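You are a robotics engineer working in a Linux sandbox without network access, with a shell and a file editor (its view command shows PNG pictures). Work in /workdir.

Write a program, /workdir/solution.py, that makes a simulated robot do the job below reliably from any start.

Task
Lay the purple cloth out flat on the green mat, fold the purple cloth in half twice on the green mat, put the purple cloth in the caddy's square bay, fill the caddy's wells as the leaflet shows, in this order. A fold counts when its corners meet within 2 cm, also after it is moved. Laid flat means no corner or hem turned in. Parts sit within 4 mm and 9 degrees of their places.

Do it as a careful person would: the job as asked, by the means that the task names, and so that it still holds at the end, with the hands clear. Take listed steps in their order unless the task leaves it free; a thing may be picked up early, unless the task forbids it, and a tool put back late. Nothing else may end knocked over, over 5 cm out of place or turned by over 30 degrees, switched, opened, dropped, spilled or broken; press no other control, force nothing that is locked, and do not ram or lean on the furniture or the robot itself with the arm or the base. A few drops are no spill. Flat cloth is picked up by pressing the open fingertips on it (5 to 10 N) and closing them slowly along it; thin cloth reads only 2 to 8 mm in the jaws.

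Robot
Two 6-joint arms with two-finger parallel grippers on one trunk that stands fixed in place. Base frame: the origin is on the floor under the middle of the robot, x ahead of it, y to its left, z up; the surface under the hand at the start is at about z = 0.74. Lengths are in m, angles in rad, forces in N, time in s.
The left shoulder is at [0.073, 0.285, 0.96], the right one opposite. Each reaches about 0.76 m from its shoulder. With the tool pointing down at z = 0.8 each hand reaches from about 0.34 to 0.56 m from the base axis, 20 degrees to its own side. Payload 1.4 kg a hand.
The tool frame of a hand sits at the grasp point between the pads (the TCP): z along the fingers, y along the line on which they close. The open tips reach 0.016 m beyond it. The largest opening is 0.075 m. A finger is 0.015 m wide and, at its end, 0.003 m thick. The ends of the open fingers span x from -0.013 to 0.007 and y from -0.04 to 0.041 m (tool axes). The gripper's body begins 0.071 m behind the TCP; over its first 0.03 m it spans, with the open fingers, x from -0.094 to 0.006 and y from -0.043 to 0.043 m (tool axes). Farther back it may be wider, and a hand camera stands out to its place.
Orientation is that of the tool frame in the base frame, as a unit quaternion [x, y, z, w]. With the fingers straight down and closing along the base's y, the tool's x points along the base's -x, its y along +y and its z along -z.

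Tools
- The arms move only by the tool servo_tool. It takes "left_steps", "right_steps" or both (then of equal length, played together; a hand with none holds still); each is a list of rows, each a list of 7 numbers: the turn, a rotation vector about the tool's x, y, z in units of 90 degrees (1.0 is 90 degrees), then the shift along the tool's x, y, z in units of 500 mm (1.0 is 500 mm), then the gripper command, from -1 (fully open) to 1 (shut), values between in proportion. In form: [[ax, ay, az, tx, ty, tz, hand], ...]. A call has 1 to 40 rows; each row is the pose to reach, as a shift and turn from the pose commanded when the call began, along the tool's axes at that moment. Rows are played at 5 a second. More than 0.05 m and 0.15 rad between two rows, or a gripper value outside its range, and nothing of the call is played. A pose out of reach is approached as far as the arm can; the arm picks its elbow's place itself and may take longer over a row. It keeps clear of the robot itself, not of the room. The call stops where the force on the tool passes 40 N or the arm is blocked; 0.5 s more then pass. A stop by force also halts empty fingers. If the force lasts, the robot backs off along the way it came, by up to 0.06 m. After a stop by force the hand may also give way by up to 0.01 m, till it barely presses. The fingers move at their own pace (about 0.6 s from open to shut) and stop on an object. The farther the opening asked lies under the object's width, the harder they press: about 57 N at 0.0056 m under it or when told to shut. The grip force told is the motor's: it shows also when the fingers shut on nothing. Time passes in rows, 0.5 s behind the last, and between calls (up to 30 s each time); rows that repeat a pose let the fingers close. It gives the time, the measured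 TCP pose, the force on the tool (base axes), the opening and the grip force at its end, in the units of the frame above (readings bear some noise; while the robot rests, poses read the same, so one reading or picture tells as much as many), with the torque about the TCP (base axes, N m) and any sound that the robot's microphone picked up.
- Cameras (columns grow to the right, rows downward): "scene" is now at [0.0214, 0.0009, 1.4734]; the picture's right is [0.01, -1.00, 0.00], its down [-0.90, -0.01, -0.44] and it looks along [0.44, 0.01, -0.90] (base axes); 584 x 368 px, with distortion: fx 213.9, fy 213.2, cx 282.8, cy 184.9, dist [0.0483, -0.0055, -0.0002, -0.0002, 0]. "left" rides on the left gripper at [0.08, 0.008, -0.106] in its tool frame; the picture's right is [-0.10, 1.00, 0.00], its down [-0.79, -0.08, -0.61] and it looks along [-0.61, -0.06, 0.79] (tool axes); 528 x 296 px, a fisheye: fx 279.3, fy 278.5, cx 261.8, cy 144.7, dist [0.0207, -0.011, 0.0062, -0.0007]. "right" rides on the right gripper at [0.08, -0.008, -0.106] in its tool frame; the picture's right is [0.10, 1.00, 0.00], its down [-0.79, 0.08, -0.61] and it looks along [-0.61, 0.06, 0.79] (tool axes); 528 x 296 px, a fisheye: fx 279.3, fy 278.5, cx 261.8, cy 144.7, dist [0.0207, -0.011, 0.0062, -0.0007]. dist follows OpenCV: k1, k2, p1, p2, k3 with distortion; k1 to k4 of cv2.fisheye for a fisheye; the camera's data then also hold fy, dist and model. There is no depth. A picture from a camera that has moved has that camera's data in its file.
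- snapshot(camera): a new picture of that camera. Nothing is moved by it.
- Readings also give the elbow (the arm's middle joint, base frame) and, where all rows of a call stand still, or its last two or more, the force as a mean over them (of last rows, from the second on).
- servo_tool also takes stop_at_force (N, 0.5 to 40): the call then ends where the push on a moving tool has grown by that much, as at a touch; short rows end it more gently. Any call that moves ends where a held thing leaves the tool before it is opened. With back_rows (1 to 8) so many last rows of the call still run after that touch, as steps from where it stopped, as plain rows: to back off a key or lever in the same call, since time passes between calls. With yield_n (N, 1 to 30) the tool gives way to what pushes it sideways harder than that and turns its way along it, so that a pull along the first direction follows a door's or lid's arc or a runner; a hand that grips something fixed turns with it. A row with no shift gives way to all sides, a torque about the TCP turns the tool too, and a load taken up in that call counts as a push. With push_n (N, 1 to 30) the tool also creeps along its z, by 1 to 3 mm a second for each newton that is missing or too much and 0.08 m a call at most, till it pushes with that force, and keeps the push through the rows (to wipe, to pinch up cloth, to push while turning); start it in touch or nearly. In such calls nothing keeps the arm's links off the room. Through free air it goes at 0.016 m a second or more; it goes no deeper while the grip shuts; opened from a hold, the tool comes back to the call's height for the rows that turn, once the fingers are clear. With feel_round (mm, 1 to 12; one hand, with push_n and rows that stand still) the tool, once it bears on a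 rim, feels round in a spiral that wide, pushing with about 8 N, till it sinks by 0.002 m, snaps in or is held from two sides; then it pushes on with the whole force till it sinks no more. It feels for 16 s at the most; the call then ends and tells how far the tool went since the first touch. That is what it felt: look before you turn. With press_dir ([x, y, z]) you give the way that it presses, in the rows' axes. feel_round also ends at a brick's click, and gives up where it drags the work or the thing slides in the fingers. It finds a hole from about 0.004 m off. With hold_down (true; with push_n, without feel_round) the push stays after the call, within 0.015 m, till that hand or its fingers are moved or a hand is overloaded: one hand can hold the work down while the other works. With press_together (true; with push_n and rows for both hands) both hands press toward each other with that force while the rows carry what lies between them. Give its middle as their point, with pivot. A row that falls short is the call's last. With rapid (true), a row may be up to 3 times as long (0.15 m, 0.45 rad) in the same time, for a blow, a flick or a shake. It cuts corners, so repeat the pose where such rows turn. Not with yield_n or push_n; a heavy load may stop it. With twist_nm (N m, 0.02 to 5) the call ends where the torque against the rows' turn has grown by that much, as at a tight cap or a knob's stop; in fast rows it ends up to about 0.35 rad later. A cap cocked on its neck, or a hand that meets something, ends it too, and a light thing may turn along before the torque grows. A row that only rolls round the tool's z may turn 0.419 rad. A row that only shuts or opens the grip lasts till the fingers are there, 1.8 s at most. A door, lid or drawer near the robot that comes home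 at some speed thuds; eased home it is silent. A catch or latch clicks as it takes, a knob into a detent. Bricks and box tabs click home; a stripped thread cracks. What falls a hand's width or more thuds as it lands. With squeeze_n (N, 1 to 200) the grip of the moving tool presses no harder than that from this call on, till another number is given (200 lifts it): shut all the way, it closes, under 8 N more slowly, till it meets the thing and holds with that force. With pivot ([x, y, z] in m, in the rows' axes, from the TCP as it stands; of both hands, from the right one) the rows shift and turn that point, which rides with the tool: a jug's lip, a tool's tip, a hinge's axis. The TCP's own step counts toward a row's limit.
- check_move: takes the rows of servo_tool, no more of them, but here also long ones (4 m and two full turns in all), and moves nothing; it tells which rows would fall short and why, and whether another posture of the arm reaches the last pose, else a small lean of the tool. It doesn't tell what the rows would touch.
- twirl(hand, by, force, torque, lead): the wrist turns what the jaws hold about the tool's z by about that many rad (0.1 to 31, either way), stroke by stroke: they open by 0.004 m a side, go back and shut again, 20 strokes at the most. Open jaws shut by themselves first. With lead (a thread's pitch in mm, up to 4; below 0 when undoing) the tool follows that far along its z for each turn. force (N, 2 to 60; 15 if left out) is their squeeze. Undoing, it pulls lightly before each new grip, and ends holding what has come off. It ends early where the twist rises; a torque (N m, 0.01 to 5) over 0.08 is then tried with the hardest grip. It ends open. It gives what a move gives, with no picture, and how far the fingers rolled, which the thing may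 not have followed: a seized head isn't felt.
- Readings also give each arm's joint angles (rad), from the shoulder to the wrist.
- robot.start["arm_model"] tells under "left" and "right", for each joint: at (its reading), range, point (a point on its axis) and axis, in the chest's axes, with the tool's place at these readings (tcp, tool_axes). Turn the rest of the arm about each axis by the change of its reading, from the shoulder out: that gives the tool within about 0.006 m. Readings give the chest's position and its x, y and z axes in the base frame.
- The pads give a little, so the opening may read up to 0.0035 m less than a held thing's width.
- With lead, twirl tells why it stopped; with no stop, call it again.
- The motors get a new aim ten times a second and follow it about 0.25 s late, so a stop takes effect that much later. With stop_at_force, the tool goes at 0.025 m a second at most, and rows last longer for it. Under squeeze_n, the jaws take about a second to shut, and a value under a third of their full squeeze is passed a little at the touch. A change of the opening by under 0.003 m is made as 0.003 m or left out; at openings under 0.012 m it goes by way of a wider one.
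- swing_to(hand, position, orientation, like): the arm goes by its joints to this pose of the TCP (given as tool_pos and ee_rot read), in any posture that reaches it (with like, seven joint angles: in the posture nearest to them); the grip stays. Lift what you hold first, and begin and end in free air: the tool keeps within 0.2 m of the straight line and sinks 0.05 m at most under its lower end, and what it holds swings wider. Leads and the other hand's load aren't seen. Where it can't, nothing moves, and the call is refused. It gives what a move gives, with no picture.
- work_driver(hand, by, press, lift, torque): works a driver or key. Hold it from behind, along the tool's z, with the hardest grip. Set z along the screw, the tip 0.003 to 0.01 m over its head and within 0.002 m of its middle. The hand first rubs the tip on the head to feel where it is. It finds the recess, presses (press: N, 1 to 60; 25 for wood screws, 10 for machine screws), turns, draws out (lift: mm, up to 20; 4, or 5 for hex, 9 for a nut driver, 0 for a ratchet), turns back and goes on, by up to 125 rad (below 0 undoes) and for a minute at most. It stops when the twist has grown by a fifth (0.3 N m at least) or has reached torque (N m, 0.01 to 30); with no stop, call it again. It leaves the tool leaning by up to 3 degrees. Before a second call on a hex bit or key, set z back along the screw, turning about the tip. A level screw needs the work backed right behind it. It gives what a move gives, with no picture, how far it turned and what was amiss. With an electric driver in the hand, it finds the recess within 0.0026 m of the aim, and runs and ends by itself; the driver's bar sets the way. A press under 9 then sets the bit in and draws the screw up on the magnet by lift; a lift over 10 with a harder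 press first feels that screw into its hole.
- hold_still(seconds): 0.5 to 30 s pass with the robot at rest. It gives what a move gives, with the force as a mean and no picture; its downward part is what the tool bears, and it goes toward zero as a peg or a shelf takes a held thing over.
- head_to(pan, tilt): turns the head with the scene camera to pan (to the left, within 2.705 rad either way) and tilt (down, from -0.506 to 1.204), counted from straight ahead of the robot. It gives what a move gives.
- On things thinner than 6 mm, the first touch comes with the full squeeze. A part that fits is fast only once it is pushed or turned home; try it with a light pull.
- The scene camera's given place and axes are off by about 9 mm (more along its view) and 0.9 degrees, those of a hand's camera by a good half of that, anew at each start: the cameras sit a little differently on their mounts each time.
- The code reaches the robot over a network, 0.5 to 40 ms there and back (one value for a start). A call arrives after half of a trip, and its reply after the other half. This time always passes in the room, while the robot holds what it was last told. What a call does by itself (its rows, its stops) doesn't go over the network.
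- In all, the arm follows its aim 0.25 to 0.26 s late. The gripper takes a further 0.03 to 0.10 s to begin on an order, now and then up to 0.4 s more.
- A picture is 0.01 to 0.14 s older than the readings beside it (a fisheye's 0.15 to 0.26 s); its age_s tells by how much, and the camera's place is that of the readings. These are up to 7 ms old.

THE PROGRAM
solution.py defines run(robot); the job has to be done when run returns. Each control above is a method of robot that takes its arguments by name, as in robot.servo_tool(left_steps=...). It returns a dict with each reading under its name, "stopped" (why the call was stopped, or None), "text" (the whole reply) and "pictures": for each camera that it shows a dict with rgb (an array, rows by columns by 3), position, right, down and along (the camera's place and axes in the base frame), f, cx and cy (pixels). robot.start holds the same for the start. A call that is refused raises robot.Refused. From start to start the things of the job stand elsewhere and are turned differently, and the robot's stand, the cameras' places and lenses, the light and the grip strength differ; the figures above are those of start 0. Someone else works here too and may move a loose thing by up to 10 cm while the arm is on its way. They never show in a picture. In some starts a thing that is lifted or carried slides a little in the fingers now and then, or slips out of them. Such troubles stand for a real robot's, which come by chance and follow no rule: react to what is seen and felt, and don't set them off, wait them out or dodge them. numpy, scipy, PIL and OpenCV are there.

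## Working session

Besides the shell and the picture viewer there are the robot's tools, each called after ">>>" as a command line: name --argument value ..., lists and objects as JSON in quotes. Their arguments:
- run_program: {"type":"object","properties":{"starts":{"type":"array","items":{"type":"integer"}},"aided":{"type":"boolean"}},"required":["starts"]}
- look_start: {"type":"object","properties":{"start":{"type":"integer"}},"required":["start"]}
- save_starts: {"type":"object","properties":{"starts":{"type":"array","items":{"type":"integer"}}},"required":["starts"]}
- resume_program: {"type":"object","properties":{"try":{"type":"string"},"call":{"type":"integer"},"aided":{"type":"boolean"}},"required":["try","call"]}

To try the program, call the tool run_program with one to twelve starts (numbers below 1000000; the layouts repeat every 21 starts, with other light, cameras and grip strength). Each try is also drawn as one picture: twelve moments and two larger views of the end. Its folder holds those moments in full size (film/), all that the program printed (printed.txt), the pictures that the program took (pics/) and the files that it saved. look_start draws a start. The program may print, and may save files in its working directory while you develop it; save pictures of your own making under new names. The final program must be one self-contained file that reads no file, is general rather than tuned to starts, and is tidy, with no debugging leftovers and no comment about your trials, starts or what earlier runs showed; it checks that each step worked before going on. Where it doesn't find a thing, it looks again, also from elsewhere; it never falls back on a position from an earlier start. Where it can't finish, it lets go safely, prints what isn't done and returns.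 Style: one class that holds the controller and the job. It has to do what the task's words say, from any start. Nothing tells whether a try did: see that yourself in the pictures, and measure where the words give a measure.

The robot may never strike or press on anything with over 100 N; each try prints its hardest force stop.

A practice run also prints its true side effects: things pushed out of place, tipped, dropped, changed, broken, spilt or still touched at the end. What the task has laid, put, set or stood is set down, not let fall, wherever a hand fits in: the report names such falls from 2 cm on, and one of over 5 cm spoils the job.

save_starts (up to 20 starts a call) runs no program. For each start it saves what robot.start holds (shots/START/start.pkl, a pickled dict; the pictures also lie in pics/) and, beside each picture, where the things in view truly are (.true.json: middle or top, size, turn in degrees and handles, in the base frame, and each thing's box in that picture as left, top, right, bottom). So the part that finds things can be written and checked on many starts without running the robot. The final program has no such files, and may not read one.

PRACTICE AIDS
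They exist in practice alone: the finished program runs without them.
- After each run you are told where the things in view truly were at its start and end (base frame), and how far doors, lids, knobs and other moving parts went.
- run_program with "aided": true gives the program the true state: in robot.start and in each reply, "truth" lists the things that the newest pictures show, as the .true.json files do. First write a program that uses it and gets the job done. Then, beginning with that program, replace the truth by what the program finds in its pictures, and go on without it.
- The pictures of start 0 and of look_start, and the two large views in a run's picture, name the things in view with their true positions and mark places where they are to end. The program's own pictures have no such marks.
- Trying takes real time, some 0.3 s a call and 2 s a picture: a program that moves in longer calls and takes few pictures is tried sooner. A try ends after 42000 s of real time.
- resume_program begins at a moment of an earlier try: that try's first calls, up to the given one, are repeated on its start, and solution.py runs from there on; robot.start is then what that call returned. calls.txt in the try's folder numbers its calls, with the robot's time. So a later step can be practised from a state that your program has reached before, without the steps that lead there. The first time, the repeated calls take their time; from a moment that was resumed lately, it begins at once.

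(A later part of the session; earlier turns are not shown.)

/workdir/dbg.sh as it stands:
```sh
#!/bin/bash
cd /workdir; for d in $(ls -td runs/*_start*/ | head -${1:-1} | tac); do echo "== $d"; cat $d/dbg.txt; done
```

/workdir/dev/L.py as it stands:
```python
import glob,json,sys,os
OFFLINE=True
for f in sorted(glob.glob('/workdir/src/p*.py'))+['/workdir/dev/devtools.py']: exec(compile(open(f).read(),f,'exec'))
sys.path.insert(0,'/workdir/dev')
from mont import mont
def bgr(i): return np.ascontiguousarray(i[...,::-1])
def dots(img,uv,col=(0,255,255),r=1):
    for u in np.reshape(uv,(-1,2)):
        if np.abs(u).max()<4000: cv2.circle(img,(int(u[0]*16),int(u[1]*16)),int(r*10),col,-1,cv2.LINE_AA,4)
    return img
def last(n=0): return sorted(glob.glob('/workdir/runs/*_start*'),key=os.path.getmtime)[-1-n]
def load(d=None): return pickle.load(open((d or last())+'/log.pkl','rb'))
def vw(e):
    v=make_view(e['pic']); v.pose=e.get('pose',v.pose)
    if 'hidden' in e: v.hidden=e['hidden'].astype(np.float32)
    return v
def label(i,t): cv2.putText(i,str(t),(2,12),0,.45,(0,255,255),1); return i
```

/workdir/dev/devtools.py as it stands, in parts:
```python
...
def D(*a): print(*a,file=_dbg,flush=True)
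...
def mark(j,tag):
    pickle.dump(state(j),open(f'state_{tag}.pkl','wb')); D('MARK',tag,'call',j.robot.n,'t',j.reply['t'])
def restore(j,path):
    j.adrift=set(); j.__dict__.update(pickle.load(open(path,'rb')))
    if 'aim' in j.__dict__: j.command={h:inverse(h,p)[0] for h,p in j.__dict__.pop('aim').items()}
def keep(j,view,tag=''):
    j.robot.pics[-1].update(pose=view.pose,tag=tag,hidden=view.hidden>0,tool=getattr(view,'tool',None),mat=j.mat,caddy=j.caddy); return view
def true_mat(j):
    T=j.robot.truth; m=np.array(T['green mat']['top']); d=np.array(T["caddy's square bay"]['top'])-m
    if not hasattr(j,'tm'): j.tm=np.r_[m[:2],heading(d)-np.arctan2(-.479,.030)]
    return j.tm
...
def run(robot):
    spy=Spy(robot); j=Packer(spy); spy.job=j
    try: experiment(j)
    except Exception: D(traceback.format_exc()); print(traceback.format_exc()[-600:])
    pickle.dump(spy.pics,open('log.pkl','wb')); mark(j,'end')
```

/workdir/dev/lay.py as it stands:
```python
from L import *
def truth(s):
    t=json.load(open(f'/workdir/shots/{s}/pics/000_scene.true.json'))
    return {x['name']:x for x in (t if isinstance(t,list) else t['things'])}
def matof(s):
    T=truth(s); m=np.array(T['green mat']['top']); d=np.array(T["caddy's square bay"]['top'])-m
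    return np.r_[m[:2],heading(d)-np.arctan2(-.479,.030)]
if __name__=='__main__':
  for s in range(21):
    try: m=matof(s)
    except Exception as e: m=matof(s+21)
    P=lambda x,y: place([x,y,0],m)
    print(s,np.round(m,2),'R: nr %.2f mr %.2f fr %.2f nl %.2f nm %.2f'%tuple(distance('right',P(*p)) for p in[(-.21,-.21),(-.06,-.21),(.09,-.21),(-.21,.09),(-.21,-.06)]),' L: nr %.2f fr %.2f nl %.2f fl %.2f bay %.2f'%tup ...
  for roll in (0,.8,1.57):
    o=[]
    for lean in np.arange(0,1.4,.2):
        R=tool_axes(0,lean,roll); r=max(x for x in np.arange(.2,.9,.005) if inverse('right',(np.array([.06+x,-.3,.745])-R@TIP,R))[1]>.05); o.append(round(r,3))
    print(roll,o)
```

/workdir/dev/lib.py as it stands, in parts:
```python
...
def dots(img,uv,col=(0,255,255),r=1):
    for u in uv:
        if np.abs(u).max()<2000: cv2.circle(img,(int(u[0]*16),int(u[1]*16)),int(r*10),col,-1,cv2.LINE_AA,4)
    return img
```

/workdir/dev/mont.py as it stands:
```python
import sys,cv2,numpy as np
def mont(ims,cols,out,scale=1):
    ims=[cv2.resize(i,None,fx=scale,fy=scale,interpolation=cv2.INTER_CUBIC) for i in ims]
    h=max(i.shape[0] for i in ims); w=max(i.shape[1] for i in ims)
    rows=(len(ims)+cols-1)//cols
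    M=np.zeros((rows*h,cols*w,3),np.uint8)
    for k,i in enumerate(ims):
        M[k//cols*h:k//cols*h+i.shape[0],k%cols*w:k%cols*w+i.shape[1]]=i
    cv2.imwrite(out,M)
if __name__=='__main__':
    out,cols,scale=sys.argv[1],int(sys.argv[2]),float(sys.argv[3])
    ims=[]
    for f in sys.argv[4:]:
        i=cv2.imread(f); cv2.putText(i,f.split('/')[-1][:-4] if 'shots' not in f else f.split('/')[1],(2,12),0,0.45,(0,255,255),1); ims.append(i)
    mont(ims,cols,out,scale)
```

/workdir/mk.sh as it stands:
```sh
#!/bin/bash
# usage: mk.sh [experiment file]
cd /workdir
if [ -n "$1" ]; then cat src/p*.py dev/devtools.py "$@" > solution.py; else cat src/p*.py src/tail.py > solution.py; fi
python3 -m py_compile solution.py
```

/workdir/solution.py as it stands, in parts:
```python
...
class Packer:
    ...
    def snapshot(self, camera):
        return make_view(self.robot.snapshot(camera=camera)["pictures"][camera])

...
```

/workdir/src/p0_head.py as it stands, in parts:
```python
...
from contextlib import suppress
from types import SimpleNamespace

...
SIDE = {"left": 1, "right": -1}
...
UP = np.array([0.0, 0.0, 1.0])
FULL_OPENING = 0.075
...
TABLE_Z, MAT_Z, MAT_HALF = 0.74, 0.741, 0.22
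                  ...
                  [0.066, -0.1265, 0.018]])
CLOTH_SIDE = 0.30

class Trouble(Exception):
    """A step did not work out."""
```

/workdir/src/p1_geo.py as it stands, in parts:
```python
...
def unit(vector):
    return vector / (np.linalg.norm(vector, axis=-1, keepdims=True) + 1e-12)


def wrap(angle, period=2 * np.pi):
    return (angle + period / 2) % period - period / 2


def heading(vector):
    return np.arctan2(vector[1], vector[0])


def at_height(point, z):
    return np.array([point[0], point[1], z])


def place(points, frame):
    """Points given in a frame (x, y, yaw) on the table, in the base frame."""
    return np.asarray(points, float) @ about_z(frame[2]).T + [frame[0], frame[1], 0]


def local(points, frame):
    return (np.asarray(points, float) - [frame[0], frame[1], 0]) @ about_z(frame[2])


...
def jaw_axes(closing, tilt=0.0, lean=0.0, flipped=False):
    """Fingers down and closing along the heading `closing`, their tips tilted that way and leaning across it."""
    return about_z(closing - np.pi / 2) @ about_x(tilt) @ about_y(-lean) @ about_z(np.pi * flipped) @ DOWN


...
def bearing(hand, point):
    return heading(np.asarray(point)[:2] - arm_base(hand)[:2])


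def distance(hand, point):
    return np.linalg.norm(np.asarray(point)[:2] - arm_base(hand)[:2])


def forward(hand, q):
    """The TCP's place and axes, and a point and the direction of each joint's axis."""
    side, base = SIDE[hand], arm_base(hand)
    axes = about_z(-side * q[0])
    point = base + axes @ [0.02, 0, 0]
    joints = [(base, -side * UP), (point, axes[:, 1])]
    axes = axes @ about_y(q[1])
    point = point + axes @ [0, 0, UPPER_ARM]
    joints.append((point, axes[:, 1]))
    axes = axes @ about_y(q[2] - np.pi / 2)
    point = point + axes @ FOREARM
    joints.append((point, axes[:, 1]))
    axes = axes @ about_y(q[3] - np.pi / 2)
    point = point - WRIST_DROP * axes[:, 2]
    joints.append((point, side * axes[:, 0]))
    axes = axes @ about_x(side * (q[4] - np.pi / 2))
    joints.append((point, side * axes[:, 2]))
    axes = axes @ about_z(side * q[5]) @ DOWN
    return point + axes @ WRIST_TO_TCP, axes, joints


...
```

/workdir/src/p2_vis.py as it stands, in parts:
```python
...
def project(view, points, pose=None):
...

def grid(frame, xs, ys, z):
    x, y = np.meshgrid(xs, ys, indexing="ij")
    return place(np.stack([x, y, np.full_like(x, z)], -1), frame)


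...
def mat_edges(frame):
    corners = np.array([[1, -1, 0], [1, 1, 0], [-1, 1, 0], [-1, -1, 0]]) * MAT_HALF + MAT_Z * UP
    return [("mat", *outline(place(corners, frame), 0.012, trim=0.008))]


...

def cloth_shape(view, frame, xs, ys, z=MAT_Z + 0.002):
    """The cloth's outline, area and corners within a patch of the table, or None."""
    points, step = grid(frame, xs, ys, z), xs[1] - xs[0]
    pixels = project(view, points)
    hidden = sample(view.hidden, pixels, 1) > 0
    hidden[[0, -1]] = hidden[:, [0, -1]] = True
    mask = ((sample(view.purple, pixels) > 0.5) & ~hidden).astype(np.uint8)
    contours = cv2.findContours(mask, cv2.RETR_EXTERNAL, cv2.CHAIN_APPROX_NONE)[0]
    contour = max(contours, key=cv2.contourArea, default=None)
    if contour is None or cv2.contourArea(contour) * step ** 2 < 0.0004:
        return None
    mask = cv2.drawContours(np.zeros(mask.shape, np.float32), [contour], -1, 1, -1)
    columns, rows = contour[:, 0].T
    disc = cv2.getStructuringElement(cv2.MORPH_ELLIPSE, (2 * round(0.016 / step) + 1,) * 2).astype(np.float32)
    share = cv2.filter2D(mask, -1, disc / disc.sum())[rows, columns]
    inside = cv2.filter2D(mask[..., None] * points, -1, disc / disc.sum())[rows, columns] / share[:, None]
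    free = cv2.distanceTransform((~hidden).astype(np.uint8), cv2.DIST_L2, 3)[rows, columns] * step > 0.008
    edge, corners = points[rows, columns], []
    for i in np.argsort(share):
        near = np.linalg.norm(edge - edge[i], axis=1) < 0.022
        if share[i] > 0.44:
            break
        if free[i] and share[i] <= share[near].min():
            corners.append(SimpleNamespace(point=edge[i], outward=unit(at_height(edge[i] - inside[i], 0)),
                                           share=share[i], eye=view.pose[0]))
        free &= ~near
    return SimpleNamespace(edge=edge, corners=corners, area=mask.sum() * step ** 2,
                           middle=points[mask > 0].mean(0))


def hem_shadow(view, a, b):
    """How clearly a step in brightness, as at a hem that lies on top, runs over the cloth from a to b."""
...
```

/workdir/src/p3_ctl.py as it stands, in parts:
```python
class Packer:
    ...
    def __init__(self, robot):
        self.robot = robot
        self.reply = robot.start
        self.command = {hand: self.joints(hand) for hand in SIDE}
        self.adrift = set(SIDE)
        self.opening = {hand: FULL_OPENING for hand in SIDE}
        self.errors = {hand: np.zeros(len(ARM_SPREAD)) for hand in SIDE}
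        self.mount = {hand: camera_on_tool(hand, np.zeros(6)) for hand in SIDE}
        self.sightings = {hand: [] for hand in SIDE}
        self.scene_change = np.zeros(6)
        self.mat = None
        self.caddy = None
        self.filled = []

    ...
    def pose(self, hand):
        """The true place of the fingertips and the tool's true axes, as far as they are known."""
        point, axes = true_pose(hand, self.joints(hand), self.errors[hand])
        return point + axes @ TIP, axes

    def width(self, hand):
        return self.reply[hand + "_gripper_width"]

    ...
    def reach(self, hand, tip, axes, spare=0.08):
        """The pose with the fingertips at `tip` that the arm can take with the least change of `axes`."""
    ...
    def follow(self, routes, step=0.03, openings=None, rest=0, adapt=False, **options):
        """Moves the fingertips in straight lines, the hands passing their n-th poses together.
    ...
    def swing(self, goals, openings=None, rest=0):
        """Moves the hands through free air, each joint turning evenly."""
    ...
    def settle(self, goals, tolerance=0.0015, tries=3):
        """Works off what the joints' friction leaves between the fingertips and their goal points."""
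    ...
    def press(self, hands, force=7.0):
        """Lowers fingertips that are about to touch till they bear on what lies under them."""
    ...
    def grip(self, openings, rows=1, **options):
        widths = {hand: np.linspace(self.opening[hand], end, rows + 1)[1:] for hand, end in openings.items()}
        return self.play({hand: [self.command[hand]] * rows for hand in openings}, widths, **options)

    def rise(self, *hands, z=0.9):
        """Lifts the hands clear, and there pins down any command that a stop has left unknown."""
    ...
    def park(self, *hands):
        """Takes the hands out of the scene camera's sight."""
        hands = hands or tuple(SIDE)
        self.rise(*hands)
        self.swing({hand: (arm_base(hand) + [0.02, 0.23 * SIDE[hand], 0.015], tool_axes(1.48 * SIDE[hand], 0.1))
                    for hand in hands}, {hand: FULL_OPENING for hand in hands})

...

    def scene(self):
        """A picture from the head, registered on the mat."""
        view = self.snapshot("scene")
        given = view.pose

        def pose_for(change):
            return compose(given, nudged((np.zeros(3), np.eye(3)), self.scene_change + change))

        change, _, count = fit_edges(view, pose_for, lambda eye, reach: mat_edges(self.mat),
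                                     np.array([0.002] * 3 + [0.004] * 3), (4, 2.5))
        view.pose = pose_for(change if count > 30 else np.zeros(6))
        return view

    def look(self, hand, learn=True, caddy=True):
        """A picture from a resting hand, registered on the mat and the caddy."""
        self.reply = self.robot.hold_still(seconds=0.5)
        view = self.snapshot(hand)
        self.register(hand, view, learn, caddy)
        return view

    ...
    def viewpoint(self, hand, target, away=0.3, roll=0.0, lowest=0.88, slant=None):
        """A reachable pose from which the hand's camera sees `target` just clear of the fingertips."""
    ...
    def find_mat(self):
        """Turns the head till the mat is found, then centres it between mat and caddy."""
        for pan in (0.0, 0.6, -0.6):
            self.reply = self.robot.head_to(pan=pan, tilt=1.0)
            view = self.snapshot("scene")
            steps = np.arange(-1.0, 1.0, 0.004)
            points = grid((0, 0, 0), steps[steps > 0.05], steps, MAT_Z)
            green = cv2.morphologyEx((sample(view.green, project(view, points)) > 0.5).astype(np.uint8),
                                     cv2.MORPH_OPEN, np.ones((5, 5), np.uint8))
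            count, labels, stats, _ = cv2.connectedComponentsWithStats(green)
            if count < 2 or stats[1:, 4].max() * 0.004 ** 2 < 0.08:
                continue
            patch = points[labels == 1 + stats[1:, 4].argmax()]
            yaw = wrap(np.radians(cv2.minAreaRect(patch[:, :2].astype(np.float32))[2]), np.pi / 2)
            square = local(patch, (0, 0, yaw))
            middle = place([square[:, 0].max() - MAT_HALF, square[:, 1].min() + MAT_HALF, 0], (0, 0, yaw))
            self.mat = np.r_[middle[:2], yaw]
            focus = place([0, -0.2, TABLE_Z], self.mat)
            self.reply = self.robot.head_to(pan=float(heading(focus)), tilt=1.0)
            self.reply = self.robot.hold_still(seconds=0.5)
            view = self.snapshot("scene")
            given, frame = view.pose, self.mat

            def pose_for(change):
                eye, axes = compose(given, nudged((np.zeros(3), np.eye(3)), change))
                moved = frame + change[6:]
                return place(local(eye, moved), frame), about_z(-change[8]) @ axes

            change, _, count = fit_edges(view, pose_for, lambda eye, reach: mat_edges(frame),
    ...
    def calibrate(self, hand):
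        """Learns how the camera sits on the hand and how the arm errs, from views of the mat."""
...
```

```bash
cd /workdir; python3 - <<'E'
s=open('/workdir/src/p0_head.py').read()
s=s.replace("CLOTH_SIDE = 0.30","CLOTH_SIDE, CLOTH_Z = 0.30, 0.745").replace("from types import","from itertools import combinations, product\nfrom types import")
open('/workdir/src/p0_head.py','w').write(s)
s=open('/workdir/src/p2_vis.py').read()
s=s.replace("xs, ys, z=MAT_Z + 0.002)","xs, ys, z)")
s=s.replace("middle=points[mask > 0].mean(0))","middle=points[mask > 0].mean(0), view=view)")
s+='''

def cloth_near(view, point, half=0.08):
    steps = np.arange(-half, half, 0.001)
    shape = cloth_shape(view, (point[0], point[1], 0), steps, steps, point[2])
    if shape is None:
        raise Trouble("the cloth is not where it was expected")
    return shape


def corner_near(view, point, outward, within=0.035):
    """The cloth's corner that points `outward` close to `point`."""
    costs = [(np.linalg.norm(corner.point - point) + 0.2 * corner.share, corner)
             for corner in cloth_near(view, point).corners
             if corner.outward @ outward > 0.6 and np.linalg.norm(corner.point - point) < within]
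    if not costs:
        raise Trouble("a corner of the cloth is not where it was expected")
    return min(costs, key=lambda entry: entry[0])[1]


def crossing(sights, height, doubt):
    """The point that lies best on the lines of sight of one corner, at about this height."""
    rows, values = [UP[None] * 0.001 / doubt], [[height * 0.001 / doubt]]
    for sight in sights:
        ray = unit(sight.point - sight.eye)
        rows.append(np.eye(3) - np.outer(ray, ray))
        values.append(rows[-1] @ sight.point)
    rows, values = np.concatenate(rows), np.concatenate(values)
    point = np.linalg.lstsq(rows, values, rcond=None)[0]
    if np.linalg.norm(rows @ point - values) > 0.01:
        raise Trouble("a corner of the cloth has moved")
    return point


def cloth_box(shape, yaw):
    """The smallest box round the cloth: its frame, its sides, and the cloth's own corners in it.

    The corners come in the order near right, near left, far left, far right.
    """
    turned = np.radians(cv2.minAreaRect(shape.edge[:, :2].astype(np.float32))[2])
    yaw += wrap(turned - yaw, np.pi / 2)
    edge = local(shape.edge, (0, 0, yaw))
    frame = np.r_[place((edge.min(0) + edge.max(0)) / 2, (0, 0, yaw))[:2], yaw]
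    corners = shape.edge[(edge[:, :2] @ [[-1, -1, 1, 1], [-1, 1, 1, -1]]).argmax(0)]
    return frame, np.ptp(edge[:, :2], axis=0), corners
'''
open('/workdir/src/p2_vis.py','w').write(s)
s=open('/workdir/src/p1_geo.py').read()
s=s.replace('''def forward(hand, q):''','''def better_flipped(hand, *stations):
    """Whether the hand rolls less over these (point, closing heading) pairs when it is turned half round."""
    rolls = np.unwrap([closing - np.pi / 2 - bearing(hand, point) for point, closing in stations])
    return abs(wrap((rolls.min() + rolls.max()) / 2)) > np.pi / 2


def forward(hand, q):''')
s=s.replace('''def at_height(''','''def towards(angle):
    return np.array([np.cos(angle), np.sin(angle), 0.0])


def at_height(''')
open('/workdir/src/p1_geo.py','w').write(s)
E
cat > src/p4_cloth.py <<'E'

    # ---- Handling the cloth ------------------------------------------------------------
    def survey_cloth(self):
        """The cloth's outline as the head sees it with the hands out of the way."""
        self.park()
        for pan in (0.0, 0.5, -0.5):
            shape = cloth_shape(self.scene(pan), self.mat, np.arange(-0.36, 0.36, 0.002),
                                np.arange(-0.72, 0.4, 0.002), CLOTH_Z)
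            if shape is not None and shape.area > 0.005:
                return shape
        raise Trouble("the purple cloth is not to be seen")

    def steady_axes(self, hand, tip, axes, rise=0.06):
        """The axes nearest to the given ones that the hand can keep from above `tip` down to it."""
        for point in (tip - 0.012 * UP, tip + rise * UP):
            axes = self.reach(hand, point, axes, 0.12)[1]
        return axes

    def hover(self, goals, opening, rise=0.06):
        """Brings the hands over their poses from above."""
        self.rise(*goals, z=0.86)
        self.swing({hand: self.reach(hand, at_height(tip, 0.9), axes) for hand, (tip, axes) in goals.items()},
                   {hand: opening for hand in goals})
        self.follow({hand: [(tip + rise * UP, axes)] for hand, (tip, axes) in goals.items()}, adapt=True)

    def pinch(self, goals, force=7.0):
        """Sets the open fingertips on the cloth and shuts them slowly."""
        above = {hand: (tip + 0.016 * UP, axes) for hand, (tip, axes) in goals.items()}
        self.follow({hand: [pose] for hand, pose in above.items()}, 0.012)
        self.settle({hand: pose[0] for hand, pose in above.items()}, 0.002)
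        self.follow({hand: [pose] for hand, pose in goals.items()}, 0.01)
        if force:
            self.press(goals, force)
        self.grip({hand: 0.0 for hand in goals}, 4, squeeze_n=200)

    def holds_cloth(self, hand):
        return self.opening[hand] == 0 and self.width(hand) > 0.0008

    def carry(self, routes, step=0.02):
        done = self.follow(routes, step, adapt=True)
        if not all(self.holds_cloth(hand) for hand in routes):
            raise Trouble("the cloth slipped out of the fingers")
        if not done:
            raise Trouble("an arm was held up while it carried the cloth")

    def put_down_cloth(self):
        """Lays whatever the hands still hold of the cloth out on the mat and lets go."""
        holding = [hand for hand in SIDE if self.holds_cloth(hand)]
        empty = [hand for hand in SIDE if hand not in holding]
        if empty:
            self.grip({hand: max(0.03, self.opening[hand]) for hand in empty})
            self.park(*empty)
        if holding:
            routes = {}
            for hand in holding:
                tip, axes = self.pose(hand)
                y = 0.12 * SIDE[hand] * (len(holding) - 1)
                stops = [[0.1, y, tip[2]], [-0.12, y, 0.765]] if tip[2] > 0.82 else [local(at_height(tip, 0.76), self.sheet)]
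                routes[hand] = [(place(stop, self.sheet), axes) for stop in stops]
            self.follow(routes, 0.02, adapt=True)
            self.grip({hand: 0.03 for hand in holding}, 3)
            self.park(*holding)

    # ---- Laying the cloth flat ---------------------------------------------------------
    def choose_sheet(self):
        """The place on the mat at which both arms reach the open cloth best."""
        def strain(frame):
            far = max(distance(hand, place([0.16, 0.14 * side, 0], frame)) for hand, side in SIDE.items())
            near = {hand: place([-0.15, 0.15 * side, 0], frame) for hand, side in SIDE.items()}
            excess = [3 * (far - 0.76), distance("right", near["right"]) - 0.48, distance("left", near["right"]) - 0.45]
            excess += [0.6 * (0.33 - point[0]) for point in near.values()]
            return np.sum(np.maximum(excess, 0) ** 2) + 0.05 * np.sum((frame - self.mat) ** 2)

        steps = np.linspace(-0.048, 0.048, 9)
        return min((np.r_[place([x, y, 0], self.mat)[:2], self.mat[2]] for x, y in product(steps, steps)), key=strain)

    def lies_flat(self, shape):
        corners = cloth_box(shape, self.mat[2])[2]
        sides = np.linalg.norm(corners - np.roll(corners, 1, 0), axis=1)
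        diagonals = np.linalg.norm(corners[:2] - corners[2:], axis=1) / np.sqrt(2)
        return (sides.min() > 0.92 * CLOTH_SIDE and diagonals.min() > 0.94 * CLOTH_SIDE
                and shape.area > 0.94 * CLOTH_SIDE ** 2 and np.abs(local(corners, self.mat)[:, :2]).max() < MAT_HALF)

    def choose_hem(self, shape):
        """The corners, for the right and the left hand, that most likely end one free hem."""
        options = []
        for pair in combinations(shape.corners, 2):
            right, left = sorted(pair, key=lambda corner: corner.point @ towards(self.mat[2] + 2.0))
            length = np.linalg.norm(right.point - left.point)
            if abs(length / CLOTH_SIDE - 0.96) < 0.1 and max(distance("right", right.point), distance("left", left.point)) < 0.72:
                score = hem_shadow(shape.view, right.point, left.point) - 2 * (right.share + left.share)
                options.append((score, right, left))
        return max(options, key=lambda option: option[0])[1:] if options else None

    def take_corner(self, hand, corner, closing, inset, flipped):
        """Takes hold of a loose corner: from the side if it stands off the table, else from above."""
        ray = corner.point - corner.eye
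        guess = corner.eye + ray * (0.758 - corner.eye[2]) / ray[2]
        self.rise(hand)
        self.swing({hand: self.viewpoint(hand, guess, 0.24)}, {hand: FULL_OPENING})
        first = corner_near(self.look(hand), guess, corner.outward)
        way, scooping = towards(closing), hand == "right"
        opening, tip = (0.03, first.point - 0.005 * way) if scooping else (0.04, first.point + inset)
        axes = self.steady_axes(hand, tip + 0.03 * way * scooping, jaw_axes(closing, 0.7 * scooping, 0, flipped))
        self.hover({hand: (tip, axes)}, opening, 0.05)
        point = crossing([first, corner_near(self.look(hand), first.point, corner.outward)], 0.755, 0.01)
        if scooping and point[2] > 0.753:
            middle = axes[:, 1] * np.sign(axes[:, 1] @ way) * opening / 2
            poses = [(at_height(point + depth * way, max(point[2] + lift, 0.747)) + middle, axes)
                     for depth, lift in ((-0.015, 0.012), (-0.015, -0.013), (0.008, -0.013), (0.012, -0.002), (0.022, 0.002))]
            self.follow({hand: poses[:1]}, 0.012)
            self.settle({hand: poses[0][0]}, 0.002)
            self.follow({hand: poses[1:]}, 0.006)
            self.grip({hand: 0.0}, 4, squeeze_n=200)
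        else:
            tip = at_height(point + inset, max(point[2] - 0.019, MAT_Z))
            axes = self.steady_axes(hand, tip, jaw_axes(closing, 0, 0, flipped))
            self.follow({hand: [(tip + 0.05 * UP, axes)]}, openings={hand: 0.04})
            self.pinch({hand: (tip, axes)}, 7.0 * (point[2] < 0.758))
        if not self.holds_cloth(hand):
            raise Trouble(f"the {hand} hand missed its corner of the cloth")
        return point

    def hem_poses(self, middle, facing, span, tilts, flips):
        """Both hands' poses when they hold a hem at `middle`, square to the heading `facing`."""
        return {hand: (middle + side * span / 2 * towards(facing + np.pi / 2),
                       jaw_axes(facing + HEM_CLOSING[hand], tilts, 0, flips[hand])) for hand, side in SIDE.items()}

    def carry_hem(self, stations, span, flips):
        poses = [self.hem_poses(middle, facing, span, tilt, flips) for middle, facing, tilt in stations]
        self.carry({hand: [pair[hand] for pair in poses] for hand in SIDE})
        return poses[-1]

    def hem_span(self, corners):
        """How far apart the fingertips are when the hem between these gripped corners is straight."""
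        along = unit(at_height(corners["left"] - corners["right"], 0))
        insets = sum(side * (corners[hand] - self.pose(hand)[0]) @ along for hand, side in SIDE.items())
        return CLOTH_SIDE - np.clip(insets, 0.015, 0.06)

    def spread(self, right, left):
        """Lifts the cloth by one hem till it hangs open, and draws it down onto the mat."""
        along = unit(at_height(left.point - right.point, 0))
        facing, sheet = heading(along) - np.pi / 2, self.sheet
        flips, corners = {}, {}
        for hand, corner in (("right", right), ("left", left)):
            end = place([-0.13, 0.14 * SIDE[hand], 0], sheet)
            closing = facing + (HEM_CLOSING[hand] if hand == "right" else 0.2)
            flips[hand] = better_flipped(hand, (corner.point, closing), (end, sheet[2] + HEM_CLOSING[hand]))
            inset = 0.004 * towards(facing) - 0.012 * SIDE[hand] * along
            corners[hand] = self.take_corner(hand, corner, closing, inset, flips[hand])
        span, start = self.hem_span(corners), (corners["right"] + corners["left"]) / 2
        way, swivel = place([-0.02, 0, 0], sheet) - start, wrap(sheet[2] - facing)
        self.carry_hem([(at_height(start + gone * way, z), facing + turned * swivel, 0.4)
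                        for gone, turned, z in ((0.15, 0, 0.86), (0.5, 0.45, 0.97), (1, 1, 1.06))], span - 0.012, flips)
        last = self.carry_hem([(place([x, 0, z], sheet), sheet[2], tilt) for x, z, tilt in
                               ((0.16, 1.06, 0.8), (0.02, 0.9, 0.7), (-0.115, 0.77, 0.5), (-0.13, 0.752, 0.5))], span, flips)
        self.settle({hand: pose[0] for hand, pose in last.items()}, 0.004, 1)
        self.grip({hand: 0.03 for hand in SIDE}, 3)

    # ---- Folding -----------------------------------------------------------------------
    def fold_first(self, shape):
        """Lifts the near hem, lays the hanging cloth down from its other hem and brings the hems together."""
        sheet, _, seen = cloth_box(shape, self.mat[2])
        corners = {"right": seen[0], "left": seen[1]}
        inward = {hand: towards(sheet[2] - side * np.pi / 4) for hand, side in SIDE.items()}
        flips = {hand: better_flipped(hand, (corners[hand], sheet[2] + HEM_CLOSING[hand])) for hand in SIDE}

        def grips():
            tips = {hand: at_height(corners[hand] + 0.018 * inward[hand], MAT_Z) for hand in SIDE}
            return {hand: (tip, self.steady_axes(hand, tip, jaw_axes(sheet[2] + HEM_CLOSING[hand], 0, 0, flips[hand])))
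                    for hand, tip in tips.items()}

        self.hover(grips(), 0.04)
        corners = {hand: corner_near(self.look(hand), corners[hand], -inward[hand]).point for hand in SIDE}
        self.pinch(grips())
        span, sheet = self.hem_span(corners), self.sheet
        self.carry_hem([(place([x, 0, z], sheet), sheet[2], 0.3) for x, z in
                        ((-0.13, 0.8), (-0.09, 1.06), (-0.15, 1.06), (0.01, 0.9), (-0.03, 0.83))], span, flips)
        lower = {hand: corner_near(self.look(hand), place([-0.11, 0.15 * side, CLOTH_Z], sheet), -inward[hand], 0.06).point
                 for hand, side in SIDE.items()}
        along = unit(lower["left"] - lower["right"])
        facing = heading(along) - np.pi / 2
        middle = at_height((lower["left"] + lower["right"]) / 2 + 0.023 * towards(facing) - 0.005 * along, 0.755)
        last = self.carry_hem([(middle + back * towards(facing) + up * UP, facing, 0.4)
                               for back, up in ((0.05, 0.065), (0.005, 0.02), (0, 0))], span, flips)
        self.settle({hand: pose[0] for hand, pose in last.items()}, 0.003, 2)
        self.grip({hand: 0.025 for hand in SIDE}, 2)

    def fold_second(self, shape):
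        """Takes both layers at the strip's left end and lays them over onto its right end."""
        hand = "left"
        strip, _, seen = cloth_box(shape, self.mat[2])
        closing = strip[2] - np.pi / 2
        flipped = better_flipped(hand, (seen[1], closing), (seen[0], closing))
        ends = []
        for corner, side in ((seen[0], -1), (seen[1], 1)):
            tip = at_height(corner + 0.05 * towards(strip[2]) + 0.012 * side * towards(closing), MAT_Z)
            self.hover({hand: (tip, self.steady_axes(hand, tip, jaw_axes(closing, 0, 0, flipped)))}, 0.045, 0.08)
            ends.append(corner_near(self.look(hand), at_height(corner, 0.747), towards(strip[2] + side * 0.75 * np.pi)).point)
        way = unit(ends[0] - ends[1])
        closing, across = heading(way), np.cross(UP, way)
        tip = at_height(ends[1] + 0.058 * across + 0.012 * way, MAT_Z)
        self.pinch({hand: (tip, self.steady_axes(hand, tip, jaw_axes(closing, 0, 0, flipped)))}, 8.0)
        start = self.pose(hand)[0]
        end = at_height(ends[0] + ((start - ends[1]) @ across + 0.005) * across - 0.046 * way, 0.765)
        self.carry({hand: [(start + (end - start) * (1 - np.cos(angle)) / 2 + 0.105 * np.sin(angle) * UP,
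                            jaw_axes(closing, 0, 0, flipped)) for angle in np.linspace(0, np.pi, 13)[1:]]})
        self.settle({hand: end}, 0.002, 2)
        self.grip({hand: 0.03}, 3)
E
python3 - <<'E'
s=open('/workdir/src/p3_ctl.py').read()
s=s.replace('''    def scene(self):
        """A picture from the head, registered on the mat."""
''','''    def turn_head(self, pan):
        if pan != self.pan:
            self.robot.head_to(pan=float(pan), tilt=1.0)
            self.reply, self.pan = self.robot.hold_still(seconds=0.5), pan

    def scene(self, aside=0.0):
        """A picture from the head, registered on the mat."""
        self.turn_head(self.gaze + aside)
''')
s=s.replace('''            self.reply = self.robot.head_to(pan=pan, tilt=1.0)
''','''            self.turn_head(pan)
''')
s=s.replace('''            focus = place([0, -0.2, TABLE_Z], self.mat)
            self.reply = self.robot.head_to(pan=float(heading(focus)), tilt=1.0)
            self.reply = self.robot.hold_still(seconds=0.5)
''','''            self.gaze = heading(place([0, -0.2, TABLE_Z], self.mat))
            self.turn_head(self.gaze)
''')
s=s.replace('''        self.mat = None
''','''        self.pan = self.gaze = None
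        self.mat = self.sheet = None
''')
open('/workdir/src/p3_ctl.py','w').write(s)
s=open('/workdir/dev/devtools.py').read()
s=s.replace("    if 'aim' in","    if j.gaze is None: j.gaze=j.pan=heading(place([0,-.2,0],j.mat))\n    if 'aim' in")
open('/workdir/dev/devtools.py','w').write(s)
E
cat > dev/cl.py <<'E'
import glob
def M(j,x,y,z=.742): return place([x,y,z],j.mat)
def mm(j,P): return np.round(local(P,j.mat)*1e3).astype(int).tolist()
def rep(j,h,tag=''):
    R=j.pose(h)[1]
    D(tag,h,'tip',mm(j,j.pose(h)[0]),'w %.1f'%(1e3*j.width(h)),'F',j.reply[h+'_force'],'y_z %.2f x_z %.2f'%(R[2,1],R[2,0]),'n',j.robot.n)
def variant(): return eval(open('/workdir/dev/variant.txt').read())
def back(j,run,tag):
    restore(j,f'/workdir/runs/{run}/state_{tag}.pkl')
    for e in pickle.load(open(f'/workdir/runs/{run}/log.pkl','rb')): j.robot.truth.update({t['name']:t for t in e['truth'] or [] if 'cloth' not in t['name'] and t['name'] not in j.robot.truth})
def tc(j,tag):
    c=j.robot.truth['purple cloth']; P=np.round(local(c['own_corners'],true_mat(j))*1e3).astype(int)
    D(tag,P.tolist(),'open',c['lies_open'],'top',c['top_z']); return P
def hook(name,before=None,after=None):
    f=getattr(Packer,name)
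    def g(j,*a,**k):
        if before: before(j,*a,**k)
        r=f(j,*a,**k)
        if after: after(j,r,*a,**k)
        return r
    setattr(Packer,name,g)
def who(): return [f.name for f in traceback.extract_stack() if f.name not in('g','<lambda>','who','look','scene','<dictcomp>','<listcomp>')][-1]
hook('look',after=lambda j,v,h,*a,**k: keep(j,v,who()+' '+h[0]+str(j.robot.n)))
hook('scene',after=lambda j,v,*a,**k: keep(j,v,'scene'+str(j.robot.n)))
E
cat > dev/e21.py <<'E'
hook('pinch',after=lambda j,r,g,*a: [rep(j,h,' pinched') for h in g])
hook('take_corner',after=lambda j,r,h,*a: (D(' corner',mm(j,r)),rep(j,h,' took')))
hook('hem_span',after=lambda j,r,c: D(' span %.3f'%r,[mm(j,c[h]) for h in c]))
def experiment(j):
    j.park(); j.find_mat()
    for h in SIDE: j.calibrate(h); j.park(h)
    j.sheet=j.choose_sheet(); D('sheet',mm(j,at_height(j.sheet,0)))
    s=j.survey_cloth(); mark(j,'cal'); j.spread(*j.choose_hem(s))
    s=j.survey_cloth(); tc(j,'laid'); D(j.lies_flat(s),mm(j,cloth_box(s,j.mat[2])[2]),s.area/.09); mark(j,'laid')
    j.fold_first(s); s=j.survey_cloth(); tc(j,'fold1'); mark(j,'fold1')
    j.fold_second(s); s=j.survey_cloth(); tc(j,'fold2'); mark(j,'fold2')
E
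./mk.sh dev/cl.py dev/e21.py
```

```text
(no output)
```

>>> run_program --starts '[3,11,19]' --aided true

```text
start 3: the program ran to its end; ended at 59 s after 37 calls; force stops 0; side effects: none; picture: runs/024_start3/film.png
truly, at the start (base frame, m): purple cloth middle [0.547, 0.027, 0.749], its own corners [[0.631, -0.041, 0.762], [0.375, 0.091, 0.766], [0.43, 0.075, 0.748], [0.718, 0.041, 0.743]], 43% lying open; green mat top [0.633, 0.309, 0.741], turned -97.0 degrees; caddy's square bay top [0.605, -0.17, 0.745], turned -97.0 degrees; wax tin middle [0.457, -0.186, 0.76], turned -97.0 degrees; chrome paste tin middle [0.376, -0.358, 0.76], turned -109.0 degrees; alloy polish bottle middle [0.419, -0.284, 0.782], turned -168.0 degrees; touch-up paint bottle middle [0.451, -0.083, 0.77], turned -45.0 degrees; visor spray bottle middle [0.367, -0.117, 0.785], turned 2.0 degrees; saddle soap bottle middle [0.354, -0.186, 0.78], turned 33.0 degrees; spoke brush middle [0.329, -0.271, 0.777], turned 82.0 degrees; caddy middle [0.598, -0.231, 0.755], turned -97.0 degrees
truly, at the end (base frame, m): purple cloth middle [0.547, 0.027, 0.749], its own corners [[0.631, -0.041, 0.762], [0.375, 0.091, 0.766], [0.43, 0.075, 0.748], [0.718, 0.041, 0.743]], 43% lying open; green mat top [0.633, 0.309, 0.741], turned -97.0 degrees; caddy's square bay top [0.605, -0.17, 0.745], turned -97.0 degrees; wax tin middle [0.457, -0.186, 0.76], turned -97.0 degrees; chrome paste tin middle [0.376, -0.358, 0.76], turned -109.0 degrees; alloy polish bottle middle [0.419, -0.284, 0.782], turned -168.0 degrees; touch-up paint bottle middle [0.451, -0.083, 0.77], turned -45.0 degrees; visor spray bottle middle [0.367, -0.117, 0.785], turned 2.0 degrees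; saddle soap bottle middle [0.354, -0.186, 0.78], turned 33.0 degrees; spoke brush middle [0.329, -0.271, 0.777], turned 82.0 degrees
Traceback (most recent call last):
  File "solution.py", line 1094, in run
    try: experiment(j)
         ~~~~~~~~~~^^^
  File "solution.py", line 1128, in experiment
    s=j.survey_cloth(); mark(j,'cal'); j.spread(*j.choose_hem(s))
                                       ~~~~~~~~^^^^^^^^^^^^^^^^^^
  File "solution.py", line 995, in spread
    closing = facing + (HEM_CLOSING[hand] if hand == "right" else 0.2)
                        ^^^^^^^^^^^
NameError: name 'HEM_CLOSING' is not defined

start 11: the program ran to its end; ended at 59 s after 37 calls; force stops 0; side effects: none; picture: runs/024_start11/film.png
truly, at the start (base frame, m): purple cloth middle [0.531, -0.209, 0.749], its own corners [[0.628, -0.255, 0.762], [0.349, -0.187, 0.766], [0.405, -0.189, 0.748], [0.693, -0.155, 0.743]], 43% lying open; green mat top [0.549, 0.085, 0.741], turned -83.0 degrees; caddy's square bay top [0.633, -0.387, 0.745], turned -83.0 degrees; wax tin middle [0.412, -0.489, 0.76], turned 68.0 degrees; chrome paste tin middle [0.462, -0.358, 0.76], turned -9.0 degrees; alloy polish bottle middle [0.499, -0.573, 0.782], turned 27.0 degrees; touch-up paint bottle middle [0.444, -0.639, 0.77], turned 32.0 degrees; visor spray bottle middle [0.435, -0.583, 0.785], turned -165.0 degrees; saddle soap bottle middle [0.396, -0.343, 0.78], turned -105.0 degrees; spoke brush middle [0.495, -0.501, 0.777], turned 171.0 degrees
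truly, at the end (base frame, m): purple cloth middle [0.531, -0.209, 0.749], its own corners [[0.628, -0.255, 0.762], [0.349, -0.187, 0.766], [0.405, -0.189, 0.748], [0.693, -0.155, 0.743]], 43% lying open; green mat top [0.549, 0.085, 0.741], turned -83.0 degrees; caddy's square bay top [0.633, -0.387, 0.745], turned -83.0 degrees; wax tin middle [0.412, -0.489, 0.76], turned 68.0 degrees; chrome paste tin middle [0.462, -0.358, 0.76], turned -9.0 degrees; alloy polish bottle middle [0.499, -0.573, 0.782], turned 27.0 degrees; touch-up paint bottle middle [0.444, -0.639, 0.77], turned 32.0 degrees; visor spray bottle middle [0.435, -0.583, 0.785], turned -165.0 degrees; saddle soap bottle middle [0.396, -0.343, 0.78], turned -105.0 degrees; spoke brush middle [0.495, -0.501, 0.777], turned 171.0 degrees; orange t-shirt middle [0.361, 0.454, 0.778], its own corners (two of the hem, then the upper outer ends) [[0.289, 0.446, 0.741], [0.358, 0.467, 0.741], [0.426, 0.366, 0.741], [0.302, 0.531, 0.741]], the middle of its top edge [0.441, 0.453, 0.747], 19% lying open
Traceback (most recent call last):
  File "solution.py", line 1094, in run
    try: experiment(j)
         ~~~~~~~~~~^^^
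  File "solution.py", line 1128, in experiment
    s=j.survey_cloth(); mark(j,'cal'); j.spread(*j.choose_hem(s))
                                       ~~~~~~~~^^^^^^^^^^^^^^^^^^
  File "solution.py", line 995, in spread
    closing = facing + (HEM_CLOSING[hand] if hand == "right" else 0.2)
                        ^^^^^^^^^^^
NameError: name 'HEM_CLOSING' is not defined

start 19: the program ran to its end; ended at 61 s after 37 calls; force stops 0; side effects: none; picture: runs/024_start19/film.png
truly, at the start (base frame, m): purple cloth middle [0.477, 0.059, 0.749], its own corners [[0.584, 0.065, 0.762], [0.306, -0.009, 0.766], [0.357, 0.016, 0.748], [0.594, 0.184, 0.743]], 43% lying open; green mat top [0.352, 0.326, 0.741], turned -55.0 degrees; caddy's square bay top [0.651, -0.049, 0.745], turned -55.0 degrees; wax tin middle [0.549, -0.165, 0.76], turned -64.0 degrees; chrome paste tin middle [0.569, -0.356, 0.76], turned 127.0 degrees; alloy polish bottle middle [0.506, -0.255, 0.782], turned -2.0 degrees; touch-up paint bottle middle [0.423, -0.13, 0.77], turned 67.0 degrees; visor spray bottle middle [0.578, -0.227, 0.785], turned 84.0 degrees; saddle soap bottle middle [0.474, -0.201, 0.78], turned 53.0 degrees; spoke brush middle [0.474, -0.079, 0.777], turned 132.0 degrees
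truly, at the end (base frame, m): purple cloth middle [0.477, 0.059, 0.749], its own corners [[0.584, 0.065, 0.762], [0.306, -0.009, 0.766], [0.357, 0.016, 0.748], [0.594, 0.184, 0.743]], 43% lying open; green mat top [0.352, 0.326, 0.741], turned -55.0 degrees; caddy's square bay top [0.651, -0.049, 0.745], turned -55.0 degrees; wax tin middle [0.549, -0.165, 0.76], turned -64.0 degrees; chrome paste tin middle [0.569, -0.356, 0.76], turned 127.0 degrees; alloy polish bottle middle [0.506, -0.255, 0.782], turned -2.0 degrees; touch-up paint bottle middle [0.423, -0.13, 0.77], turned 67.0 degrees; visor spray bottle middle [0.578, -0.227, 0.785], turned 84.0 degrees; saddle soap bottle middle [0.474, -0.201, 0.78], turned 53.0 degrees; spoke brush middle [0.474, -0.079, 0.777], turned 132.0 degrees; orange t-shirt middle [0.011, 0.561, 0.778], its own corners (two of the hem, then the upper outer ends) [[-0.048, 0.518, 0.741], [0.002, 0.57, 0.741], [0.11, 0.514, 0.741], [-0.077, 0.6, 0.741]], the middle of its top edge [0.082, 0.598, 0.747], 19% lying open; folded yellow t-shirt middle [0.196, 0.702, 0.771], turned -54.0 degrees; folded blue t-shirt middle [0.209, 0.702, 0.75], turned -56.0 degrees
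Traceback (most recent call last):
  File "solution.py", line 1094, in run
    try: experiment(j)
         ~~~~~~~~~~^^^
  File "solution.py", line 1128, in experiment
    s=j.survey_cloth(); mark(j,'cal'); j.spread(*j.choose_hem(s))
                                       ~~~~~~~~^^^^^^^^^^^^^^^^^^
  File "solution.py", line 995, in spread
    closing = facing + (HEM_CLOSING[hand] if hand == "right" else 0.2)
                        ^^^^^^^^^^^
NameError: name 'HEM_CLOSING' is not defined
```

```bash
cd /workdir; ./dbg.sh 3
```

```text
== runs/024_start11/
sheet [-36, 48, 0]
MARK cal call 37 t 59.2
Traceback (most recent call last):
  File "solution.py", line 1094, in run
    try: experiment(j)
         ~~~~~~~~~~^^^
  File "solution.py", line 1128, in experiment
    s=j.survey_cloth(); mark(j,'cal'); j.spread(*j.choose_hem(s))
                                       ~~~~~~~~^^^^^^^^^^^^^^^^^^
  File "solution.py", line 995, in spread
    closing = facing + (HEM_CLOSING[hand] if hand == "right" else 0.2)
                        ^^^^^^^^^^^
NameError: name 'HEM_CLOSING' is not defined

MARK end call 37 t 59.2
== runs/024_start3/
sheet [-48, -48, 0]
MARK cal call 37 t 58.8
Traceback (most recent call last):
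  File "solution.py", line 1094, in run
    try: experiment(j)
         ~~~~~~~~~~^^^
  File "solution.py", line 1128, in experiment
    s=j.survey_cloth(); mark(j,'cal'); j.spread(*j.choose_hem(s))
                                       ~~~~~~~~^^^^^^^^^^^^^^^^^^
  File "solution.py", line 995, in spread
    closing = facing + (HEM_CLOSING[hand] if hand == "right" else 0.2)
                        ^^^^^^^^^^^
NameError: name 'HEM_CLOSING' is not defined

MARK end call 37 t 58.8
== runs/024_start19/
sheet [-12, -48, 0]
MARK cal call 37 t 61.0
Traceback (most recent call last):
  File "solution.py", line 1094, in run
    try: experiment(j)
         ~~~~~~~~~~^^^
  File "solution.py", line 1128, in experiment
    s=j.survey_cloth(); mark(j,'cal'); j.spread(*j.choose_hem(s))
                                       ~~~~~~~~^^^^^^^^^^^^^^^^^^
  File "solution.py", line 995, in spread
    closing = facing + (HEM_CLOSING[hand] if hand == "right" else 0.2)
                        ^^^^^^^^^^^
NameError: name 'HEM_CLOSING' is not defined

MARK end call 37 t 61.0
```

```bash
cd /workdir; cat > dev/lint.py <<'E'
import ast,builtins,dis,re,sys
src=open('/workdir/solution.py').read(); code=compile(src,'s','exec')
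names={i.argval for i in dis.get_instructions(code) if i.opname in('STORE_NAME','STORE_GLOBAL')}|set(dir(builtins))
def walk(c):
    for i in dis.get_instructions(c):
        if i.opname=='LOAD_GLOBAL' and i.argval not in names: print('UNDEFINED',i.argval,c.co_name)
    for k in c.co_consts:
        if hasattr(k,'co_code'): walk(k)
walk(code)
t=ast.parse(src); have={n.name for n in ast.walk(t) if isinstance(n,ast.FunctionDef)}|{'__dict__'}
A=[n for n in ast.walk(t) if isinstance(n,ast.Attribute) and isinstance(n.value,ast.Name) and n.value.id in('self','j')]
have|={n.attr for n in A if isinstance(n.ctx,ast.Store)}
for n in A:
    if n.attr not in have: print('NO ATTR',n.attr,n.lineno)
E
echo 'python3 dev/lint.py' >> mk.sh
python3 - <<'E'
s=open('/workdir/dev/devtools.py').read()
s=s.replace("    except Exception: D(traceback.format_exc()); print(traceback.format_exc()[-600:])","    except Exception as e: D('EXC',repr(e),[f'{f.name}:{f.lineno}' for f in traceback.extract_tb(e.__traceback__) if f.name not in('g','run')])")
s=s.replace("mark(j,'end')","mark(j,'end'); robot.head_to(pan=2.5,tilt=-.4); robot.snapshot(camera='scene')")
s=s.replace("D('MARK',tag,'call',j.robot.n,'t',j.reply['t'])","D('MARK',tag,j.robot.n,'t',round(j.reply['t']))")
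open('/workdir/dev/devtools.py','w').write(s)
s=open('/workdir/src/p0_head.py').read()
s=s.replace("CLOTH_SIDE, CLOTH_Z = 0.30, 0.745\n",'''CLOTH_SIDE, CLOTH_Z = 0.30, 0.745
# How each hand's jaws are turned, from square to a hem, when it holds a corner of that hem.
HEM_CLOSING = {"left": -0.25, "right": 0.5}
''')
open('/workdir/src/p0_head.py','w').write(s)
E
./mk.sh dev/cl.py dev/e21.py
```

```text
(no output)
```

>>> run_program --starts '[3]' --aided true

```text
start 3: the program ran to its end; ended at 72 s after 46 calls; force stops 0; side effects: none; picture: runs/025_start3/film.png
truly, at the start (base frame, m): purple cloth middle [0.547, 0.027, 0.749], its own corners [[0.631, -0.041, 0.762], [0.375, 0.091, 0.766], [0.43, 0.075, 0.748], [0.718, 0.041, 0.743]], 43% lying open; green mat top [0.633, 0.309, 0.741], turned -97.0 degrees; caddy's square bay top [0.605, -0.17, 0.745], turned -97.0 degrees; wax tin middle [0.457, -0.186, 0.76], turned -97.0 degrees; chrome paste tin middle [0.376, -0.358, 0.76], turned -109.0 degrees; alloy polish bottle middle [0.419, -0.284, 0.782], turned -168.0 degrees; touch-up paint bottle middle [0.451, -0.083, 0.77], turned -45.0 degrees; visor spray bottle middle [0.367, -0.117, 0.785], turned 2.0 degrees; saddle soap bottle middle [0.354, -0.186, 0.78], turned 33.0 degrees; spoke brush middle [0.329, -0.271, 0.777], turned 82.0 degrees; caddy middle [0.598, -0.231, 0.755], turned -97.0 degrees
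truly, at the end (base frame, m): purple cloth middle [0.547, 0.027, 0.749], its own corners [[0.631, -0.041, 0.762], [0.375, 0.091, 0.766], [0.43, 0.075, 0.748], [0.718, 0.041, 0.743]], 43% lying open; green mat top [0.633, 0.309, 0.741], turned -97.0 degrees; wax tin middle [0.457, -0.186, 0.76], turned -97.0 degrees; chrome paste tin middle [0.376, -0.358, 0.76], turned -109.0 degrees; alloy polish bottle middle [0.419, -0.284, 0.782], turned -168.0 degrees; touch-up paint bottle middle [0.451, -0.083, 0.77], turned -45.0 degrees; visor spray bottle middle [0.367, -0.117, 0.785], turned 2.0 degrees; saddle soap bottle middle [0.354, -0.186, 0.78], turned 33.0 degrees; spoke brush middle [0.329, -0.271, 0.777], turned 82.0 degrees; caddy middle [0.598, -0.231, 0.755], turned -97.0 degrees; polishing kit leaflet middle [0.874, -0.193, 0.873], turned -102.0 degrees
```

```bash
cd /workdir; ./dbg.sh 1
```

```text
== runs/025_start3/
sheet [-48, -48, 0]
MARK cal 37 t 59
EXC Trouble('a corner of the cloth has moved') ['experiment:1130', 'spread:1000', 'take_corner:956', 'crossing:504']
MARK end 44 t 70
```

```bash
cd /workdir/dev; cat > t3.py <<'E'
from lay import *
ims=[];S=[]
for e in load():
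    if 'take_corner' not in e.get('tag',''): continue
    v=vw(e); g=place([.04,-.346,.758] if e['cam']=='right' else [-.23,-.247,.758],e['mat']); sh=cloth_near(v,g)
    print(np.round(local(v.pose[0],e['mat']),3),[(np.round(local(c.point,e['mat'])*1e3).astype(int).tolist(),round(float(c.share),2)) for c in sh.corners])
    im=bgr(v.rgb); dots(im,project(v,sh.edge[::3]),r=.5); dots(im,project(v,[c.point for c in sh.corners]),(0,0,255),2)
    dots(im,project(v,mat_edges(e['mat'])[0][1]),(255,0,0),1); ims.append(np.ascontiguousarray(im[::-1,::-1]))
mont(ims,2,'/workdir/view/a.png',1)
E
python3 t3.py
```

```text
Traceback (most recent call last):
  File "/workdir/dev/t3.py", line 1, in <module>
    from lay import *
  File "/workdir/dev/lay.py", line 1, in <module>
    from L import *
  File "/workdir/dev/L.py", line 3, in <module>
    for f in sorted(glob.glob('/workdir/src/p*.py'))+['/workdir/dev/devtools.py']: exec(compile(open(f).read(),f,'exec'))
                                                                                        ~~~~~~~^^^^^^^^^^^^^^^^^^^^^^^^^
  File "/workdir/src/p4_cloth.py", line 3
    def survey_cloth(self):
IndentationError: unexpected indent
```

View /workdir/view/a.png

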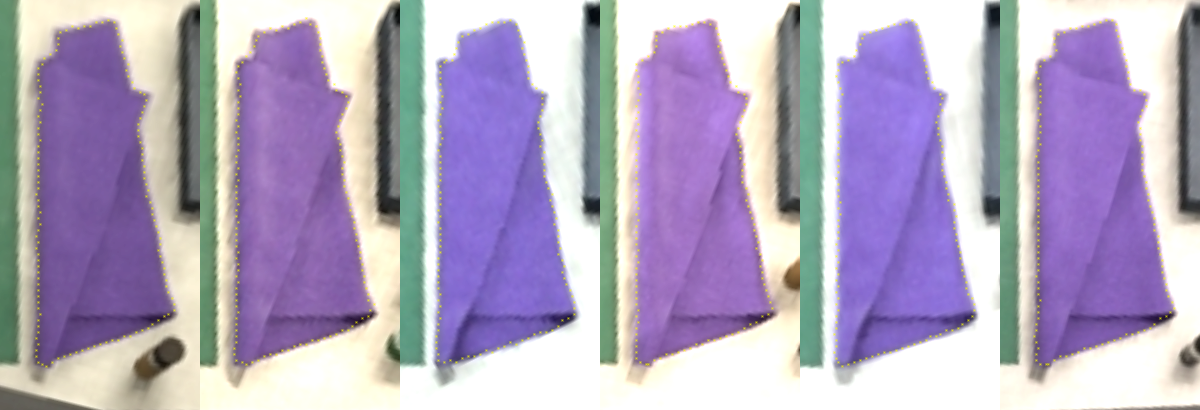

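```bash
cd /workdir/dev; sed -i "3s#.*#exec(compile(''.join(open(f).read() for f in sorted(glob.glob('/workdir/src/p*.py'))+['/workdir/dev/devtools.py']),'SRC','exec'))#" L.py; rm ../view/a.png; python3 t3.py
```

```text
[-0.121 -0.449  0.934] [([45, -342, 758], 0.36), ([101, -270, 758], 0.4)]
[-0.05  -0.447  0.817] [([77, -341, 758], 0.43), ([93, -303, 758], 0.44)]
```

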